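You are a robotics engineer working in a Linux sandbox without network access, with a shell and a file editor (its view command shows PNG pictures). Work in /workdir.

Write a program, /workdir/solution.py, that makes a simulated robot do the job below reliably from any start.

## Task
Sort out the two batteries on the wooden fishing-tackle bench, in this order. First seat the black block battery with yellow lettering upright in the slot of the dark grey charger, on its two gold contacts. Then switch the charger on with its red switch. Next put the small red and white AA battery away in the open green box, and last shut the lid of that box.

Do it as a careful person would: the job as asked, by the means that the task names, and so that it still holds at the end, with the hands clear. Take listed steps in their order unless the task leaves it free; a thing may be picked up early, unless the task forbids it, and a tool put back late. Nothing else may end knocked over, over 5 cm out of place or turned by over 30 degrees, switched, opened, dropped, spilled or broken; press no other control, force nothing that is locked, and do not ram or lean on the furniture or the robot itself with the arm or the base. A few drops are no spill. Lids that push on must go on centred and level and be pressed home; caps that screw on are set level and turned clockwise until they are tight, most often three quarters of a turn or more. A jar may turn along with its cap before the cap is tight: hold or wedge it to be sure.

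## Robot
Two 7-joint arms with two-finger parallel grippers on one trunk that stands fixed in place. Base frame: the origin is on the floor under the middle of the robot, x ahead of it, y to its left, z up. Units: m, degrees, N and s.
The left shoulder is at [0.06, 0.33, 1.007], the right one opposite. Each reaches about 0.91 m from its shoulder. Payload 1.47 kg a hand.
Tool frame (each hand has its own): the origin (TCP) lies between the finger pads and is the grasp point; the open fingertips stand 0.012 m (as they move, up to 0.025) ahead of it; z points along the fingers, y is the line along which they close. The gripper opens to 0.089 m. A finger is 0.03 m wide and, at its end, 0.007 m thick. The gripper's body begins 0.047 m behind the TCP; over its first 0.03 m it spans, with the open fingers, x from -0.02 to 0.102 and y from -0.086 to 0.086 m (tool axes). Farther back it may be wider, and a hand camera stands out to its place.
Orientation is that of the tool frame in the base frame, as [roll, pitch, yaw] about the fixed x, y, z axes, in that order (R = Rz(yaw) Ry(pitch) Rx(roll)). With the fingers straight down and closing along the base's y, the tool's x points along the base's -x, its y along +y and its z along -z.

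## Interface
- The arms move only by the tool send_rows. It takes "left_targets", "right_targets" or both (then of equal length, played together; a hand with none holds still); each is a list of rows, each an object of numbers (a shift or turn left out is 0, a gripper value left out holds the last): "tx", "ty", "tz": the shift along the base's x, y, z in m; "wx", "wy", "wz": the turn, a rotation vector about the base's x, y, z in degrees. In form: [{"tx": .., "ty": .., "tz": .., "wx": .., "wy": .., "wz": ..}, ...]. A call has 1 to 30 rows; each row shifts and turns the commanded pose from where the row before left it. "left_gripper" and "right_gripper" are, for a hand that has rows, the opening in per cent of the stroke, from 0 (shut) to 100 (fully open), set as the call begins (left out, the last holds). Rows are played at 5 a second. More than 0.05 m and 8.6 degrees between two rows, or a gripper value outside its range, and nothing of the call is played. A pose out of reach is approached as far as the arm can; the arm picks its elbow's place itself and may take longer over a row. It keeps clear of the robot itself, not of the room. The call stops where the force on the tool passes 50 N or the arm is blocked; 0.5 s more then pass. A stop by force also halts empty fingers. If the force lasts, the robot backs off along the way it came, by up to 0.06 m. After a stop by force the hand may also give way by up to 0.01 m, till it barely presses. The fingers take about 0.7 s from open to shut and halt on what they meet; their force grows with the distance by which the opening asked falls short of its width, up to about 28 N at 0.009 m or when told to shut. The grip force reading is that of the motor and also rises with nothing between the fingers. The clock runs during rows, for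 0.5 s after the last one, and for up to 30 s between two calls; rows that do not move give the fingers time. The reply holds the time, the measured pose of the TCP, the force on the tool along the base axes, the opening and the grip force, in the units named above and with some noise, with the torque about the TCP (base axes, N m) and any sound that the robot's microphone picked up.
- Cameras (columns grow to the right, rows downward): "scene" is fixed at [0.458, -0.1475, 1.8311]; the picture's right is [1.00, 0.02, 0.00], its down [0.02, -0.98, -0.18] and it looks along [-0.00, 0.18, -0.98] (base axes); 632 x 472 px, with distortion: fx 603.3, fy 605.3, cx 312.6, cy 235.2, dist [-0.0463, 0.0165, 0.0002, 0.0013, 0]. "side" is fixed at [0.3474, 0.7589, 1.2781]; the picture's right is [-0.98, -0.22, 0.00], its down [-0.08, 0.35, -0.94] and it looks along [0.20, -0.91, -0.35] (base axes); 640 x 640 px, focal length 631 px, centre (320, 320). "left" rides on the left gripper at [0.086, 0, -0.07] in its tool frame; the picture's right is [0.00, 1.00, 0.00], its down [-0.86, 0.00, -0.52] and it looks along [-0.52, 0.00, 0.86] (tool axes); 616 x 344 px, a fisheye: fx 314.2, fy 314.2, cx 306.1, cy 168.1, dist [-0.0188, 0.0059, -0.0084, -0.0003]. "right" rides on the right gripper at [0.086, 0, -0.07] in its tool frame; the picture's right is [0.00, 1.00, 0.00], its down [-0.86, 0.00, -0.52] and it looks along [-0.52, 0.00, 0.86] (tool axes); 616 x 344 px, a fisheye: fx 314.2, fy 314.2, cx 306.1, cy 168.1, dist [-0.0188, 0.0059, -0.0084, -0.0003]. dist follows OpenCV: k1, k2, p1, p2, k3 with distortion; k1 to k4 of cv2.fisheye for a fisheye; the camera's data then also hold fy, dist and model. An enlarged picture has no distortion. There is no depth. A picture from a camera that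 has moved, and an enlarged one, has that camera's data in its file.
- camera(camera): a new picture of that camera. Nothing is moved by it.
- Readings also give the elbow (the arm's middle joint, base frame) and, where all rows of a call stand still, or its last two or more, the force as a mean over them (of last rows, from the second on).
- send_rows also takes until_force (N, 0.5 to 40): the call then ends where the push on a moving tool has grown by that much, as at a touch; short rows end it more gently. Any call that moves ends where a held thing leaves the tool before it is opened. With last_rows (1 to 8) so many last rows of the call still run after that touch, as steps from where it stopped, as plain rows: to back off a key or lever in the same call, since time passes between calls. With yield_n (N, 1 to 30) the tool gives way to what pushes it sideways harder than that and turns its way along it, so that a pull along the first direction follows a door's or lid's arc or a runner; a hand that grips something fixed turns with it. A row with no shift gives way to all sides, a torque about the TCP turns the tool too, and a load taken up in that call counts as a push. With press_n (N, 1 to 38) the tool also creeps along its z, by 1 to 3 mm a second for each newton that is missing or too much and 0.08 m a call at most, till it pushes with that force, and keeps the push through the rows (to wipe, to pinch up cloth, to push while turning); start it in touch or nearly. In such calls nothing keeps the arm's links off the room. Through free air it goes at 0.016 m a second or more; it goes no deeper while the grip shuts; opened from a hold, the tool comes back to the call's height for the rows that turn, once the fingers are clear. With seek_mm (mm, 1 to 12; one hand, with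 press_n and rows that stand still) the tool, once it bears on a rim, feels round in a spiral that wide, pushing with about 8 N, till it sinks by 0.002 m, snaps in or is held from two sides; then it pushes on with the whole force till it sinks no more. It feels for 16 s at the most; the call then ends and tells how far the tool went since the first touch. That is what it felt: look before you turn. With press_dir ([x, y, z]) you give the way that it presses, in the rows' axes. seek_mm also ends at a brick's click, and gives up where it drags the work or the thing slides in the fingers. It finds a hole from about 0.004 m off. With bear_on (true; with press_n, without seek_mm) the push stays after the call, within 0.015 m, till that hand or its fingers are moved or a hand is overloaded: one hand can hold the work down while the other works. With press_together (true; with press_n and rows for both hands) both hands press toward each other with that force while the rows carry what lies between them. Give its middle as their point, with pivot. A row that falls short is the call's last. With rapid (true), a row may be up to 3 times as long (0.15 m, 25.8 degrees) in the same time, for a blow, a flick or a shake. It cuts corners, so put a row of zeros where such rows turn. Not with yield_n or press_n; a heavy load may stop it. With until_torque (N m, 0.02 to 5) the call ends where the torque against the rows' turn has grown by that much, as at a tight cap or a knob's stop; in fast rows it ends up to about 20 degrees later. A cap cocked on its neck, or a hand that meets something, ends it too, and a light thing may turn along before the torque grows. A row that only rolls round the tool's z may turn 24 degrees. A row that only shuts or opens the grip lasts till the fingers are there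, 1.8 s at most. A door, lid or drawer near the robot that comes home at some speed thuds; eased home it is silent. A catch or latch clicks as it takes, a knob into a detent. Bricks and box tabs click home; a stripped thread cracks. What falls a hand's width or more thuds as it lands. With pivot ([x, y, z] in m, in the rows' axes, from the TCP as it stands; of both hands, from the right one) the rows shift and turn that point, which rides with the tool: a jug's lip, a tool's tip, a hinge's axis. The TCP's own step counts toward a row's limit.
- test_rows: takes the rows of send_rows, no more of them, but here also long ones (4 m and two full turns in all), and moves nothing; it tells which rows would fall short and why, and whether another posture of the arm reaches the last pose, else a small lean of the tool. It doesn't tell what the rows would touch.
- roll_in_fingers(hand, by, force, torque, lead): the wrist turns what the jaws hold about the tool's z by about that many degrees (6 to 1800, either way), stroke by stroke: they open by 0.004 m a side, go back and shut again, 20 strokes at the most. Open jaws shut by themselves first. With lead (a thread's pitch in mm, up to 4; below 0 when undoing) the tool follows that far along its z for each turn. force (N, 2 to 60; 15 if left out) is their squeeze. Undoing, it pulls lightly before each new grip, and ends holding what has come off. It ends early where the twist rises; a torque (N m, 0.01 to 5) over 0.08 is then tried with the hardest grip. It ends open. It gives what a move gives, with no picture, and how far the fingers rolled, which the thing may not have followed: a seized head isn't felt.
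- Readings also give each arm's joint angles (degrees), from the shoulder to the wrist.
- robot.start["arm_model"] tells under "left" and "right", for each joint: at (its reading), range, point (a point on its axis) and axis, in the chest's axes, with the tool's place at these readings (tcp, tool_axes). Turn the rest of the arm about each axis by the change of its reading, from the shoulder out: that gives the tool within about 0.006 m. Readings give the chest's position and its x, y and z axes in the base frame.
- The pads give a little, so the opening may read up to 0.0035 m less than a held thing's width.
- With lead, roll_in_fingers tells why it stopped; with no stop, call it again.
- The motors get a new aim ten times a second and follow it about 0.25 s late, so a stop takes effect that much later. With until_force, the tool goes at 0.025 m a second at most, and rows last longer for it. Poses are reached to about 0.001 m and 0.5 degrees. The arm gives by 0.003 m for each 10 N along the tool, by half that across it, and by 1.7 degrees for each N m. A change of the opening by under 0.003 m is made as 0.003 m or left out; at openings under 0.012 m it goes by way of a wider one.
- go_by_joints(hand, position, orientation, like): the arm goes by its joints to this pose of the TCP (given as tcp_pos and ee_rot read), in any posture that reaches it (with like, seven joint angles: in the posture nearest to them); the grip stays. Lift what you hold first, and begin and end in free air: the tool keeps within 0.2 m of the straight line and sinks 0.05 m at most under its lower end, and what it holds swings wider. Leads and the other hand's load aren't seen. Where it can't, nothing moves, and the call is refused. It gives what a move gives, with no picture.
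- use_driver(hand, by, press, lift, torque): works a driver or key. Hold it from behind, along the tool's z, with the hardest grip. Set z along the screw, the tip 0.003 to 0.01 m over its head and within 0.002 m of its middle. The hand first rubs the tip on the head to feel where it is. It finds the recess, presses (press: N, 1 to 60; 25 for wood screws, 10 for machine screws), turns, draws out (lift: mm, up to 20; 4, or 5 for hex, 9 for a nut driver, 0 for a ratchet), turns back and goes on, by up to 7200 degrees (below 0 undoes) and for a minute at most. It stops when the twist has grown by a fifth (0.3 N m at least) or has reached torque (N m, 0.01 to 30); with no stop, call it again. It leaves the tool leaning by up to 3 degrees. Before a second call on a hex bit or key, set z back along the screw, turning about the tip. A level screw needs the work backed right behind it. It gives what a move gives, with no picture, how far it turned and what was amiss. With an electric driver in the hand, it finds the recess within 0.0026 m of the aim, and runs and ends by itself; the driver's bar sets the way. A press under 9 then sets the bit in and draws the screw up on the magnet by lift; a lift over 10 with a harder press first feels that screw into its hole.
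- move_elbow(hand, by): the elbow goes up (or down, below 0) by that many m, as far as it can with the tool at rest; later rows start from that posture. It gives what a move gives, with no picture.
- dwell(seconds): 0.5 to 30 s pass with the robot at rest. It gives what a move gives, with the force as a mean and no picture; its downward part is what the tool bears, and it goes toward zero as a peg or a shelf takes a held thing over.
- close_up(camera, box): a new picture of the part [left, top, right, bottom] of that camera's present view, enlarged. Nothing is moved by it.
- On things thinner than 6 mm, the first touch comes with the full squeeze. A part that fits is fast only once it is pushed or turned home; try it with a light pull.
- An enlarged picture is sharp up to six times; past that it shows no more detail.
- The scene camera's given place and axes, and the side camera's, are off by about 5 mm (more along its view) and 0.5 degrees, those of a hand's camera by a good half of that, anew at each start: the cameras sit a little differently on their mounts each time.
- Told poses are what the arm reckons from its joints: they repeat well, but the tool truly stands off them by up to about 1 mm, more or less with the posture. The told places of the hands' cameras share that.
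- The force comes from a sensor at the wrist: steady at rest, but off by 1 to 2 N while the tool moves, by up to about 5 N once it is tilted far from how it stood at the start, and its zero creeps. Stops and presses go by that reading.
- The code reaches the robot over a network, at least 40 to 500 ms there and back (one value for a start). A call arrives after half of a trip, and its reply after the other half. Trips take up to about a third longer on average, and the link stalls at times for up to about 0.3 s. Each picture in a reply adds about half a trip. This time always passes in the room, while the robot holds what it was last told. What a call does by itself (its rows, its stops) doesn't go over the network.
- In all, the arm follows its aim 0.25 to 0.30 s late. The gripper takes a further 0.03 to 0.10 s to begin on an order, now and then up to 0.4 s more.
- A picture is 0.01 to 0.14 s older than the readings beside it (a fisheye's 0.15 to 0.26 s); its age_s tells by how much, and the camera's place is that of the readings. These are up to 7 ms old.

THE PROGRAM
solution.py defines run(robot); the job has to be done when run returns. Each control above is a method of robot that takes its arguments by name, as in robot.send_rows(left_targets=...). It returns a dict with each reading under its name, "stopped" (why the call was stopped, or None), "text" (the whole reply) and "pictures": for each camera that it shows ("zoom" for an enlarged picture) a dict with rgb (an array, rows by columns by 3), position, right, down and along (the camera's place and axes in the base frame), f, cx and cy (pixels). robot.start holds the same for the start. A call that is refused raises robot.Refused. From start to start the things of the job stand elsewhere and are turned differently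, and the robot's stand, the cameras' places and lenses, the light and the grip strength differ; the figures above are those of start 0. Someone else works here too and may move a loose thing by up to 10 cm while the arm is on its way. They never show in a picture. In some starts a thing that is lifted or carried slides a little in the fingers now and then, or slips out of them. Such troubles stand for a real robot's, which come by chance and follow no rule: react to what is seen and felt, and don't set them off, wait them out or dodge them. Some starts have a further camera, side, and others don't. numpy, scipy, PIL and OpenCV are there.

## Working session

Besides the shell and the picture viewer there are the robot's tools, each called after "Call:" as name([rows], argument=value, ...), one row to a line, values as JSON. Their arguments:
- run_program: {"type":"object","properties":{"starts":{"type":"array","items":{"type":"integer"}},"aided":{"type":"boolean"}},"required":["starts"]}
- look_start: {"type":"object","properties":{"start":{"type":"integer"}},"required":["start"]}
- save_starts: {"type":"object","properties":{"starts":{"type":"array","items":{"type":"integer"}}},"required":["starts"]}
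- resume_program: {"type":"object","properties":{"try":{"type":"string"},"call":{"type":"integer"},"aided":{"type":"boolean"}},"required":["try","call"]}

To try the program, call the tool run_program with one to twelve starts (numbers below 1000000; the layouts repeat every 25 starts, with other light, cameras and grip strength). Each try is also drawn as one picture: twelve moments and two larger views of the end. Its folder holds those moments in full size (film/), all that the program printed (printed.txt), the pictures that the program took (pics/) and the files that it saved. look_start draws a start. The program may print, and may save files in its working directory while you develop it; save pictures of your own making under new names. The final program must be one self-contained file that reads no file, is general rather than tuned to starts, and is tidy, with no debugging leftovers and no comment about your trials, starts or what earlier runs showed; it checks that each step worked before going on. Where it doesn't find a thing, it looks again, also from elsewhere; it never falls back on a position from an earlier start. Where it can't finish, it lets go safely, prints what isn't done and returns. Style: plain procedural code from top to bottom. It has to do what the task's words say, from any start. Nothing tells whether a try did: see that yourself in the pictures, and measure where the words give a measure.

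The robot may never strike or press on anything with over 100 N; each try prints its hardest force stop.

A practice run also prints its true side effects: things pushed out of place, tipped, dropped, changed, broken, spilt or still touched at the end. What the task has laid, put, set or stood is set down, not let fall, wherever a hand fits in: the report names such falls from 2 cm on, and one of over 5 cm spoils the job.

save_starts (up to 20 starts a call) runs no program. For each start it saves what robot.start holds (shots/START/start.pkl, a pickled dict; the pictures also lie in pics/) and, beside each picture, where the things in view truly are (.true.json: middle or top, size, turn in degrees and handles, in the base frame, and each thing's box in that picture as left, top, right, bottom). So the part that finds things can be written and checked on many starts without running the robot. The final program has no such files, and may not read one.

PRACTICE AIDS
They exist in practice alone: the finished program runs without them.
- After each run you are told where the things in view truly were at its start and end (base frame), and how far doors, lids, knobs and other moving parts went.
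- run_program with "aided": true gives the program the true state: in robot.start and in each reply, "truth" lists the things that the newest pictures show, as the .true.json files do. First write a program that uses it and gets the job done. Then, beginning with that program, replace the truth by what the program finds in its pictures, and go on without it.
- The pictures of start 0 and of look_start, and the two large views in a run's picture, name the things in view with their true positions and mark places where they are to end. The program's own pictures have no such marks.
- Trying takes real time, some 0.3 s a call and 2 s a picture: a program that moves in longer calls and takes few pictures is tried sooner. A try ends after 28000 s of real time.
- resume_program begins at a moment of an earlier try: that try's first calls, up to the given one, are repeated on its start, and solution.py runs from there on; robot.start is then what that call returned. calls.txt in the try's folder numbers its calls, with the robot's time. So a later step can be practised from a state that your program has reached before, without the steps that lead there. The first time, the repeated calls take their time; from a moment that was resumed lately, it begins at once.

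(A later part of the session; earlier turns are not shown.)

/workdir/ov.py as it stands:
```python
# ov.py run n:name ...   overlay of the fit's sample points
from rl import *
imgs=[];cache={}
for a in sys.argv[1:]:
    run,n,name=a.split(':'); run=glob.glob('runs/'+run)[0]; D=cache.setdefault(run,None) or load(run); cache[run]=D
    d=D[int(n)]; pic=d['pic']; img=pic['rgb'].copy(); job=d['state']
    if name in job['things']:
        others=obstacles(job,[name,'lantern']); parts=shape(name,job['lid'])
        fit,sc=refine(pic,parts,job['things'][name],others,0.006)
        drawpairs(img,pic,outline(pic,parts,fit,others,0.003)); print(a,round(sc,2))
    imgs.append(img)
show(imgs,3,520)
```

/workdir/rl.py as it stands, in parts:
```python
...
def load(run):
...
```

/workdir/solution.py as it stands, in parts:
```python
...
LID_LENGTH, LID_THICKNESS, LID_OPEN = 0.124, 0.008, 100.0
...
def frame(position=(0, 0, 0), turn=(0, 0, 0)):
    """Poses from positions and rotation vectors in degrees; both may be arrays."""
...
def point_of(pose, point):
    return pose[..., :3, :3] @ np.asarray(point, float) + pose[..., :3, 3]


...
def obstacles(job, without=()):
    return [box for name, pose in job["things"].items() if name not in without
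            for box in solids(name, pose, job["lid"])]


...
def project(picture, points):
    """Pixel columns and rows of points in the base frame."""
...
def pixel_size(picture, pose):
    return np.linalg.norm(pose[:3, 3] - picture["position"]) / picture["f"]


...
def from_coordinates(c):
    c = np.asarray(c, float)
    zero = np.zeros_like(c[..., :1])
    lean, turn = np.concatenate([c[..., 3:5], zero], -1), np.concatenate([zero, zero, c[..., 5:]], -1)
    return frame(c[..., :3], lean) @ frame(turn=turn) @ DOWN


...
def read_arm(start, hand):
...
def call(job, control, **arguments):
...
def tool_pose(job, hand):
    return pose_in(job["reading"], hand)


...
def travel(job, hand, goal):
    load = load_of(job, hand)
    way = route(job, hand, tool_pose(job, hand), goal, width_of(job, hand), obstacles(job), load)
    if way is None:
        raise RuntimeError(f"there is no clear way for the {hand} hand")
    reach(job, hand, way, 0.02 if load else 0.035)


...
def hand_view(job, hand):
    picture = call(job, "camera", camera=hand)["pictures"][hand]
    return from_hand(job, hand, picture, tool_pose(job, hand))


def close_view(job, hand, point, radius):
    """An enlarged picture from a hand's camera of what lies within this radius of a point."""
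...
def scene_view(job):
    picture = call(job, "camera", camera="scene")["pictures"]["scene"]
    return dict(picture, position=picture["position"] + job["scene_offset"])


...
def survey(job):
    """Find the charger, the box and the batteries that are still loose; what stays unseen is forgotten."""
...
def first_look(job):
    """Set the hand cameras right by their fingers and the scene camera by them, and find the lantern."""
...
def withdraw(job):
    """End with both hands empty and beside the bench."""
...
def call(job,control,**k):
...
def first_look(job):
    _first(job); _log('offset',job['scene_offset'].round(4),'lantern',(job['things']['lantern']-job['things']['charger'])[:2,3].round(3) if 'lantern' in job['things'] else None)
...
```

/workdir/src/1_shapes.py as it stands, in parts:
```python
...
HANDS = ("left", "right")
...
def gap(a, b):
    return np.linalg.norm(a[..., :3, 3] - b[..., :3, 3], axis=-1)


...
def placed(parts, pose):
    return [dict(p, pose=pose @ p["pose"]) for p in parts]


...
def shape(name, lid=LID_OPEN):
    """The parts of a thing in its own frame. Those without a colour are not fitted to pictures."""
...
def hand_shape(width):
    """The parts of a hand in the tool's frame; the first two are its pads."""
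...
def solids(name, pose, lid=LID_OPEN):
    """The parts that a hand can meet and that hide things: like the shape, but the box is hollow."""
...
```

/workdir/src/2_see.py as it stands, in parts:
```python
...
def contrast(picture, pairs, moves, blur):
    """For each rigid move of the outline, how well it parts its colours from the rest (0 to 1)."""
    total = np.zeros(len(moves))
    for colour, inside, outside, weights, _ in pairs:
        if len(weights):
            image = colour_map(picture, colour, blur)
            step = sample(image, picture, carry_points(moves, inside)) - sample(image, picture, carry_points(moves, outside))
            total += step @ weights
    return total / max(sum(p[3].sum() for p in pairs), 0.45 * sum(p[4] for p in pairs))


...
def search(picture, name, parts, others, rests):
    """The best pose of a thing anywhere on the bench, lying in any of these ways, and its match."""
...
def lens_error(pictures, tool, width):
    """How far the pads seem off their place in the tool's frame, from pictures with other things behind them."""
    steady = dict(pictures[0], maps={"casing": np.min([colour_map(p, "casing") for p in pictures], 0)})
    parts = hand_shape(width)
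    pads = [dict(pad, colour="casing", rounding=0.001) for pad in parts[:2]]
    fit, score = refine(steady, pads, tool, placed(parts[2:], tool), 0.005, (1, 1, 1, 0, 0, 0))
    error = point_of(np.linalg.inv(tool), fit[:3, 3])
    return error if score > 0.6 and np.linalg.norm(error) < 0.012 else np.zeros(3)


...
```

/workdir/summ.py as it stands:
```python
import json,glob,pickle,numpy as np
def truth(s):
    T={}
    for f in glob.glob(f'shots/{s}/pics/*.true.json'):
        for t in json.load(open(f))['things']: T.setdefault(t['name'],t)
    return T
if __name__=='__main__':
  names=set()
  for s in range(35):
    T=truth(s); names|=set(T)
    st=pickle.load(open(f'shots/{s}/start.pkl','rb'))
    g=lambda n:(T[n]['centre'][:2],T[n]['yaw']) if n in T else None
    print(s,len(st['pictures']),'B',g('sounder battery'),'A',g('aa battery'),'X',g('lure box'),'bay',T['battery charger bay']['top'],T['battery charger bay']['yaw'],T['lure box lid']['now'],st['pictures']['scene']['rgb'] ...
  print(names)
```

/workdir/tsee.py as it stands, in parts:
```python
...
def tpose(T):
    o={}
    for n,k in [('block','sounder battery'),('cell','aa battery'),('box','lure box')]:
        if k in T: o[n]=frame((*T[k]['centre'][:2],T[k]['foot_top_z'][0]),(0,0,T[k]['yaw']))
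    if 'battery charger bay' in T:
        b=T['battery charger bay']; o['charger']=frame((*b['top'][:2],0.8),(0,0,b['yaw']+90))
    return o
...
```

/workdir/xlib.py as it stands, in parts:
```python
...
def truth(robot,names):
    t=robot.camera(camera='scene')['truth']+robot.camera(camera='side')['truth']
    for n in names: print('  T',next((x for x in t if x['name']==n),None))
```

View /workdir/pics/m.png

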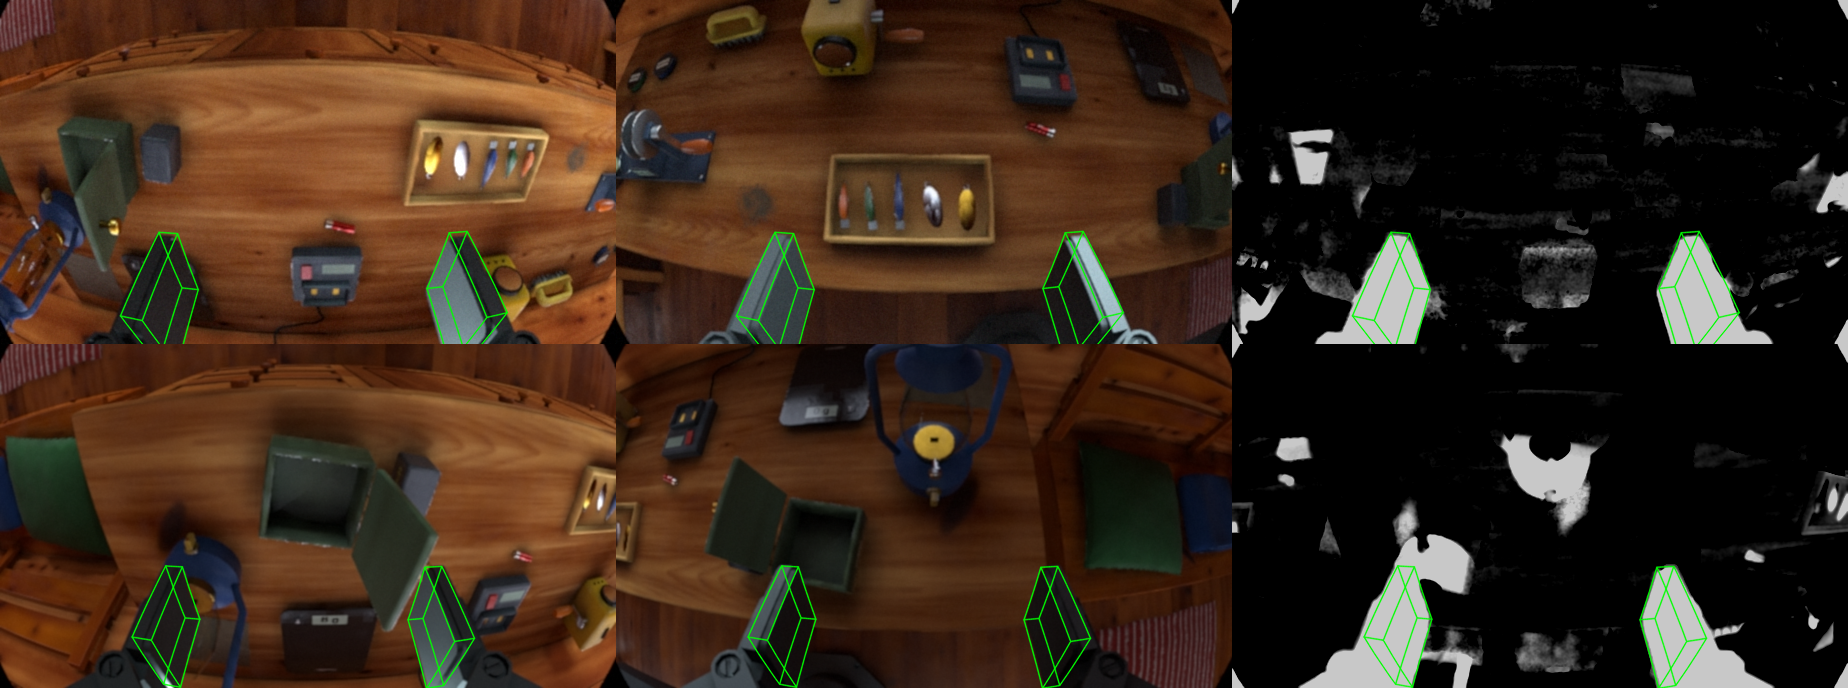

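```bash
cd /workdir && export OMP_NUM_THREADS=1 OPENBLAS_NUM_THREADS=1 && python - <<'E'
from rl import *
D=load('runs/008_start23')
for n in (20,27,31,47):
    d=D[n]
    for t in d['truth']:
        if t['name'] in('lure box','lure box lid','sounder battery'): print(n,t['name'],t['centre'],t['yaw'],t.get('tilt'))
    print(d['tool']['left'][0][:3,3])
E
grep -h -B3 "SLIP" runs/*/log.txt | grep -E "lifted|SLIP" | cut -c1-120; python ov.py 008_start16:80:box 008_start16:104:box 008_start8:62:box
```

```text
20 sounder battery [0.486, -0.089, 0.825] -9.0 0
20 lure box [0.497, -0.211, 0.825] -9.0 0
[18] lifted t=50.0 27.1
[19]    l [0.6269, 0.1385, 0.8914] F [-0.2, 0.2, 0.0] w 0.0   SLIP in row 9  t=52.5 
[18]    l [0.5895, 0.002, 0.8797] F [0.4, 0.4, -0.5] w 0.0   SLIP in row 8  t=50.6 
[40] lifted t=120.6 27.5
[41]    l [0.569, 0.0524, 0.8792] F [0.0, -0.3, 0.1] w 0.0   SLIP in row 15 t=124.5 
[152] lifted t=355.8 28.2
[153]    l [0.5956, 0.1038, 0.8809] F [-0.5, -0.6, 0.7] w 0.0   SLIP in row 7  t=358.0 
[18] lifted t=48.7 27.5
[19]    l [0.627, 0.1479, 0.8971] F [-1.7, 0.1, 0.5] w 0.0391   SLIP in row 13 t=51.9 
008_start16:80:box 0.5
008_start16:104:box 0.67
008_start8:62:box 0.65Traceback (most recent call last):
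  File "<stdin>", line 6, in <module>
KeyError: 'yaw'
```

View /workdir/pics/m.png

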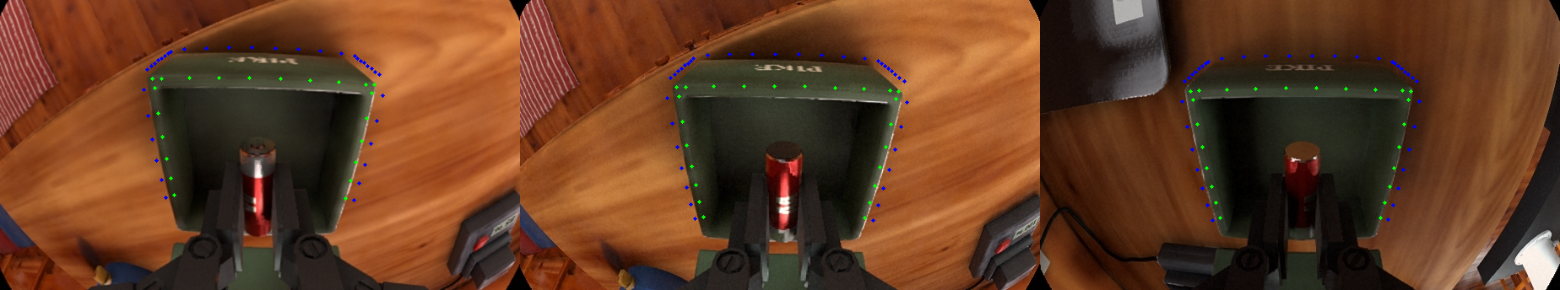

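```bash
cd /workdir && export OMP_NUM_THREADS=1 OPENBLAS_NUM_THREADS=1 && python - <<'E'
from rl import *
D=load('runs/008_start23')
for n in (10,20,27,31,47):
    d=D[n]
    for t in d['truth']:
        if t['name'] in('lure box','lure box lid'): print(n,{k:v for k,v in t.items() if k!='box'})
    print(d['tool']['left'][0][:3,3])
E
cat runs/*/log.txt | grep -c . ; grep -l "SLIP" runs/*/log.txt; cat tsee.py | head -40
```

```text
10 {'name': 'lure box', 'centre': [0.497, -0.211, 0.825], 'size': [0.12, 0.12, 0.05], 'yaw': -9.0, 'tilt': 0, 'foot_top_z': [0.8, 0.85]}
10 {'name': 'lure box lid', 'centre': [0.508, -0.14, 0.92], 'handles': [[0.514, -0.108, 0.949]], 'moves': 'turns', 'axis': [-0.99, 0.16, 0.0], 'pivot': [0.507, -0.15, 0.858], 'now': 100.0, 'shut_open': [0.0, 100.0]}
[0.2705 0.3597 1.1302]
20 {'name': 'lure box', 'centre': [0.497, -0.211, 0.825], 'size': [0.12, 0.12, 0.05], 'yaw': -9.0, 'tilt': 0, 'foot_top_z': [0.8, 0.85]}
20 {'name': 'lure box lid', 'centre': [0.508, -0.14, 0.92], 'handles': [[0.514, -0.108, 0.949]], 'moves': 'turns', 'axis': [-0.99, 0.16, 0.0], 'pivot': [0.507, -0.15, 0.858], 'now': 100.0, 'shut_open': [0.0, 100.0]}
[0.2697 0.3609 1.1309]
27 {'name': 'lure box', 'centre': [0.453, -0.282, 0.825], 'size': [0.12, 0.12, 0.05], 'yaw': -17.0, 'tilt': 0, 'foot_top_z': [0.8, 0.85]}
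27 {'name': 'lure box lid', 'centre': [0.474, -0.213, 0.92], 'handles': [[0.484, -0.183, 0.949]], 'moves': 'turns', 'axis': [-0.96, 0.3, 0.0], 'pivot': [0.471, -0.223, 0.858], 'now': 100.0, 'shut_open': [0.0, 100.0]}
[ 0.487  -0.0787  0.8436]
31 {'name': 'lure box', 'centre': [0.453, -0.282, 0.825], 'size': [0.12, 0.12, 0.05], 'yaw': -17.0, 'tilt': 0, 'foot_top_z': [0.8, 0.85]}
31 {'name': 'lure box lid', 'centre': [0.474, -0.213, 0.92], 'handles': [[0.484, -0.183, 0.949]], 'moves': 'turns', 'axis': [-0.96, 0.3, 0.0], 'pivot': [0.471, -0.223, 0.858], 'now': 100.0, 'shut_open': [0.0, 100.0]}
[0.2697 0.3605 1.13  ]
47 {'name': 'lure box', 'centre': [0.453, -0.282, 0.825], 'size': [0.12, 0.12, 0.05], 'yaw': -17.0, 'tilt': 0, 'foot_top_z': [0.8, 0.85]}
47 {'name': 'lure box lid', 'centre': [0.474, -0.213, 0.92], 'handles': [[0.484, -0.183, 0.949]], 'moves': 'turns', 'axis': [-0.96, 0.3, 0.0], 'pivot': [0.471, -0.223, 0.858], 'now': 100.0, 'shut_open': [0.0, 100.0]}
[0.2701 0.36   1.1301]
725
runs/007_start3/log.txt
runs/008_start10/log.txt
runs/008_start23/log.txt
runs/008_start9/log.txt
import sys,pickle,time
exec(open('src/1_shapes.py').read()+open('src/2_see.py').read())
from summ import truth
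def tpose(T):
    o={}
    for n,k in [('block','sounder battery'),('cell','aa battery'),('box','lure box')]:
        if k in T: o[n]=frame((*T[k]['centre'][:2],T[k]['foot_top_z'][0]),(0,0,T[k]['yaw']))
    if 'battery charger bay' in T:
        b=T['battery charger bay']; o['charger']=frame((*b['top'][:2],0.8),(0,0,b['yaw']+90))
    return o
def err(n,p,t):
    m=180 if n in('block','cell') else 360
    d=(np.degrees(np.arctan2(p[1,0],p[0,0])-np.arctan2(t[1,0],t[0,0]))+m/2)%m-m/2
    e=(p[:3,3]-t[:3,3])*1000
    return f'{e[0]:+5.1f} {e[1]:+5.1f} {d:+5.1f}'
if __name__=='__main__':
  cam=sys.argv[1]
  for s in range(int(sys.argv[2]),int(sys.argv[3])):
    st=pickle.load(open(f'shots/{s}/start.pkl','rb')); pic=st['pictures'][cam]; T=tpose(truth(s)); others=[]; line=''; t0=time.time()
    if cam in HANDS:
        P=np.eye(4); P[:3,3]=st[cam+'_tcp_pos']; P[:3,:3]=Rotation.from_euler('xyz',st[cam+'_ee_rot'],degrees=True).as_matrix(); pic['hand']=placed(hand_shape(0.0887),P)
    for n in ['charger','box','block','cell']:
        p,sc=search(pic,n,shape(n),others,[np.eye(4)])
        if p is None: line+=f' {n} none'; continue
        line+=f' | {n} {sc:.2f} {err(n,p,T[n])}'
        if sc>0.45: others+=placed(shape(n),p)
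    print(s,line,f'{time.time()-t0:.1f}s',flush=True)
```

```bash
cd /workdir && export OMP_NUM_THREADS=1 OPENBLAS_NUM_THREADS=1 && python - <<'E'
import re
s=open('src/2_see.py').read()
s=s.replace("return total / max(sum(p[3].sum() for p in pairs), 0.45 * sum(p[4] for p in pairs))","return total / max(sum(p[3].sum() for p in pairs), min(0.45 * sum(p[4] for p in pairs), 2))")
s=s.replace("np.linalg.norm(error) < 0.012","np.linalg.norm(error) < 0.025").replace("score > 0.6 and np.linalg.norm(error)","score > 0.5 and np.linalg.norm(error)")
open('src/2_see.py','w').write(s)
E
cat > tfalse.py <<'E'
from tsee import *
cam=sys.argv[1]
for s in range(int(sys.argv[2]),int(sys.argv[3])):
    st=pickle.load(open(f'shots/{s}/start.pkl','rb')); pic=st['pictures'][cam]; T=tpose(truth(s)); line=''
    if cam in HANDS:
        P=np.eye(4); P[:3,3]=st[cam+'_tcp_pos']; P[:3,:3]=Rotation.from_euler('xyz',st[cam+'_ee_rot'],degrees=True).as_matrix(); pic['hand']=placed(hand_shape(0.0887),P)
    for n in ['charger','box','block','cell']:
        others=[b for k in T if k!=n for b in solids(k,T[k])]
        p,sc=search(pic,n,shape(n),others,[np.eye(4)])
        mask=[dict(b,half=b['half']+0.015) for b in placed(shape(n),T[n])]
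        q,sq=search(pic,n,shape(n),others+mask,[np.eye(4)])
        line+=f' | {n} {sc:.2f}{"!" if p is None or gap(p,T[n])>0.02 else ""} false {sq:.2f}'+(' %s'%q[:2,3].round(2) if sq>0.45 else '')
    print(s,line,flush=True)
E
python tfalse.py scene 0 18 > /tmp/a.txt & python tfalse.py scene 18 35 > /tmp/b.txt; wait; cat /tmp/a.txt /tmp/b.txt
```

```text
0  | charger 0.92 false 0.28 | box 0.90 false 0.18 | block 0.99 false 0.50 [ 0.74 -0.23] | cell 0.96 false 0.65 [ 0.67 -0.34]
1  | charger 0.92 false 0.26 | box 0.74 false 0.30 | block 0.95 false 0.56 [ 0.75 -0.24] | cell 0.89 false 0.61 [ 0.93 -0.27]
2  | charger 0.79 false 0.29 | box 0.88 false 0.36 | block 0.86 false 0.48 [ 0.78 -0.35] | cell 0.94 false 0.76 [ 0.94 -0.13]
3  | charger 0.86 false 0.13 | box 0.92 false 0.17 | block 0.94 false 0.65 [ 0.74 -0.13] | cell 0.87 false 0.65 [0.49 0.39]
4  | charger 0.88 false 0.48 [ 0.78 -0.14] | box 0.92 false 0.24 | block 0.95 false 0.54 [ 0.62 -0.43] | cell 0.98 false 0.62 [0.48 0.4 ]
5  | charger 0.85 false 0.15 | box 0.91 false 0.26 | block 0.95 false 0.57 [ 0.8  -0.07] | cell 0.95 false 0.67 [0.58 0.46]
6  | charger 0.84 false 0.31 | box 0.87 false 0.27 | block 0.94 false 0.41 | cell 0.99 false 0.71 [0.72 0.5 ]
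7  | charger 0.76 false 0.32 | box 0.73 false 0.38 | block 0.87 false 0.54 [ 0.89 -0.12] | cell 1.00 false 0.63 [0.93 0.13]
8  | charger 0.91 false 0.46 [ 0.8  -0.15] | box 0.92 false 0.29 | block 0.88 false 0.47 [ 0.73 -0.13] | cell 0.90 false 0.67 [0.93 0.13]
9  | charger 0.82 false 0.12 | box 0.81 false 0.24 | block 0.86 false 0.59 [ 0.75 -0.12] | cell 0.92 false 0.51 [0.49 0.4 ]
10  | charger 0.93 false 0.29 | box 0.90 false 0.29 | block 0.99 false 0.55 [ 0.61 -0.35] | cell 1.00 false 0.70 [0.49 0.41]
11  | charger 0.85 false 0.21 | box 0.96 false 0.11 | block 0.71 false 0.46 [ 0.76 -0.24] | cell 0.96 false 0.66 [0.52 0.34]
12  | charger 0.79 false 0.32 | box 0.95 false 0.37 | block 0.89 false 0.47 [ 0.6  -0.44] | cell 0.94 false 0.54 [ 0.64 -0.39]
13  | charger 0.73 false 0.28 | box 0.86 false 0.30 | block 0.92 false 0.53 [ 0.6  -0.36] | cell 0.97 false 0.78 [0.95 0.09]
14  | charger 0.58 false 0.22 | box 0.76 false 0.17 | block 0.72 false 0.51 [ 0.74 -0.13] | cell 0.89 false 0.75 [ 0.67 -0.24]
15  | charger 0.84 false 0.33 | box 0.80 false 0.35 | block 0.87 false 0.61 [ 0.87 -0.07] | cell 0.90 false 0.62 [0.49 0.45]
16  | charger 0.85 false 0.25 | box 0.84 false 0.20 | block 0.84 false 0.49 [ 0.9  -0.17] | cell 0.97 false 0.64 [ 0.62 -0.39]
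17  | charger 0.85 false 0.30 | box 0.84 false 0.31 | block 0.94 false 0.61 [ 0.62 -0.29] | cell 0.89 false 0.61 [ 0.6 -0.3]
18  | charger 0.83 false 0.26 | box 0.84 false 0.18 | block 0.92 false 0.40 | cell 0.85 false 0.76 [0.94 0.15]
19  | charger 0.91 false 0.30 | box 0.88 false 0.15 | block 0.98 false 0.51 [ 0.65 -0.42] | cell 0.94 false 0.83 [0.57 0.35]
20  | charger 0.88 false 0.32 | box 0.89 false 0.32 | block 0.98 false 0.64 [ 0.6  -0.34] | cell 0.98 false 0.75 [0.92 0.13]
21  | charger 0.80 false 0.29 | box 0.89 false 0.25 | block 0.69 false 0.55 [ 0.73 -0.21] | cell 0.93 false 0.65 [0.5  0.41]
22  | charger 0.82 false 0.49 [ 0.8 -0.2] | box 0.86 false 0.23 | block 0.97 false 0.39 | cell 0.96 false 0.63 [0.94 0.13]
23  | charger 0.85 false 0.34 | box 0.83 false 0.29 | block 0.86 false 0.45 [ 0.74 -0.13] | cell 0.93 false 0.64 [0.5 0.4]
24  | charger 0.82 false 0.18 | box 0.85 false 0.36 | block 0.89 false 0.55 [ 0.74 -0.13] | cell 0.78 false 0.65 [0.48 0.4 ]
25  | charger 0.87 false 0.30 | box 0.83 false 0.05 | block 0.95 false 0.32 | cell 0.92 false 0.61 [0.48 0.4 ]
26  | charger 0.86 false 0.37 | box 0.83 false 0.22 | block 0.99 false 0.49 [0.5  0.37] | cell 0.97 false 0.38
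27  | charger 0.85 false 0.20 | box 0.87 false 0.15 | block 0.95 false 0.47 [ 0.73 -0.23] | cell 0.96 false 0.68 [ 0.92 -0.27]
28  | charger 0.81 false 0.23 | box 0.92 false 0.19 | block 0.99 false 0.49 [ 0.89 -0.11] | cell 0.86 false 0.72 [0.94 0.13]
29  | charger 0.87 false 0.29 | box 0.92 false 0.48 [0.52 0.31] | block 0.98 false 0.43 | cell 0.96 false 0.49 [ 0.56 -0.41]
30  | charger 0.91 false 0.27 | box 0.82 false 0.37 | block 0.99 false 0.69 [ 0.79 -0.07] | cell 0.97 false 0.61 [0.56 0.4 ]
31  | charger 0.92 false 0.18 | box 0.63 false 0.17 | block 0.90 false 0.45 [ 0.75 -0.23] | cell 0.94 false 0.46 [0.71 0.49]
32  | charger 0.83 false 0.33 | box 0.88 false 0.31 | block 0.98 false 0.52 [ 0.9  -0.11] | cell 0.99 false 0.53 [ 0.56 -0.41]
33  | charger 0.87 false 0.23 | box 0.89 false 0.22 | block 0.87 false 0.38 | cell 0.94 false 0.73 [ 0.37 -0.02]
34  | charger 0.88 false 0.12 | box 0.95 false 0.25 | block 0.96 false 0.45 [0.49 0.36] | cell 0.98 false 0.68 [0.51 0.4 ]
```

```bash
cd /workdir && cat > t_zoom.py <<'E'

import pickle as _pk
def run(robot):
    job = {"robot": robot, "reading": robot.start, "things": {}, "stowed": {}, "held": None, "lid": LID_OPEN,
           "heard": "", "scene_offset": np.zeros(3), "lens_errors": {}, "arms": {}, "mounts": {}}
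    for hand in HANDS:
        lens = robot.start["pictures"][hand]
        camera = frame(lens["position"])
        camera[:3, :3] = np.array([lens["right"], lens["down"], lens["along"]]).T
        job["mounts"][hand] = np.linalg.inv(tool_pose(job, hand)) @ camera
        job["lens_errors"][hand] = np.zeros(3)
        job["arms"][hand] = read_arm(robot.start, hand)
    withdraw(job); first_look(job)
    out=[]
    def collect(cam,pic):
        for name in ("block","cell"):
            others=obstacles(job,[name,"lantern"]); mask=[]
            for k in range(3):
                pose,sc=search(pic,name,shape(name),others+mask,[np.eye(4)])
                if pose is None or sc<0.45: break
                mask+=[dict(b,half=b['half']+0.015) for b in placed(shape(name),pose)]
                c=point_of(pose,shape(name)[0]['pose'][:3,3]); r={"block":0.075,"cell":0.055}[name]
                if cam=='scene':
                    u,v=project(pic,c); h=r/pixel_size(pic,pose)
                    box=np.clip([u-h,v-h,u+h,v+h],0,[632,472]*2).round().astype(int)
                    z=call(job,'close_up',camera='scene',box=box.tolist())['pictures']['zoom']; z=dict(z,position=z['position']+job['scene_offset'])
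                else: z=close_view(job,cam,c,r)
                out.append(dict(cam=cam,name=name,pose=pose,score=sc,pic=z,others=others,known=job['things'].get(name)))
    survey(job)
    collect('scene',scene_view(job))
    hand,x,y,lean=("left",0.5,0.15,40) if int(robot.start['left_tcp_pos'][0]*1e4)%2 else ("right",0.46,-0.12,40)
    travel(job, hand, from_coordinates([x, y, 1.1, 0, -lean, 0]))
    collect(hand,hand_view(job,hand))
    _pk.dump(out,open('zoom.pkl','wb'))
E
cat src/[1-4]_*.py t_zoom.py > solution.py
```

```text
(no output)
```

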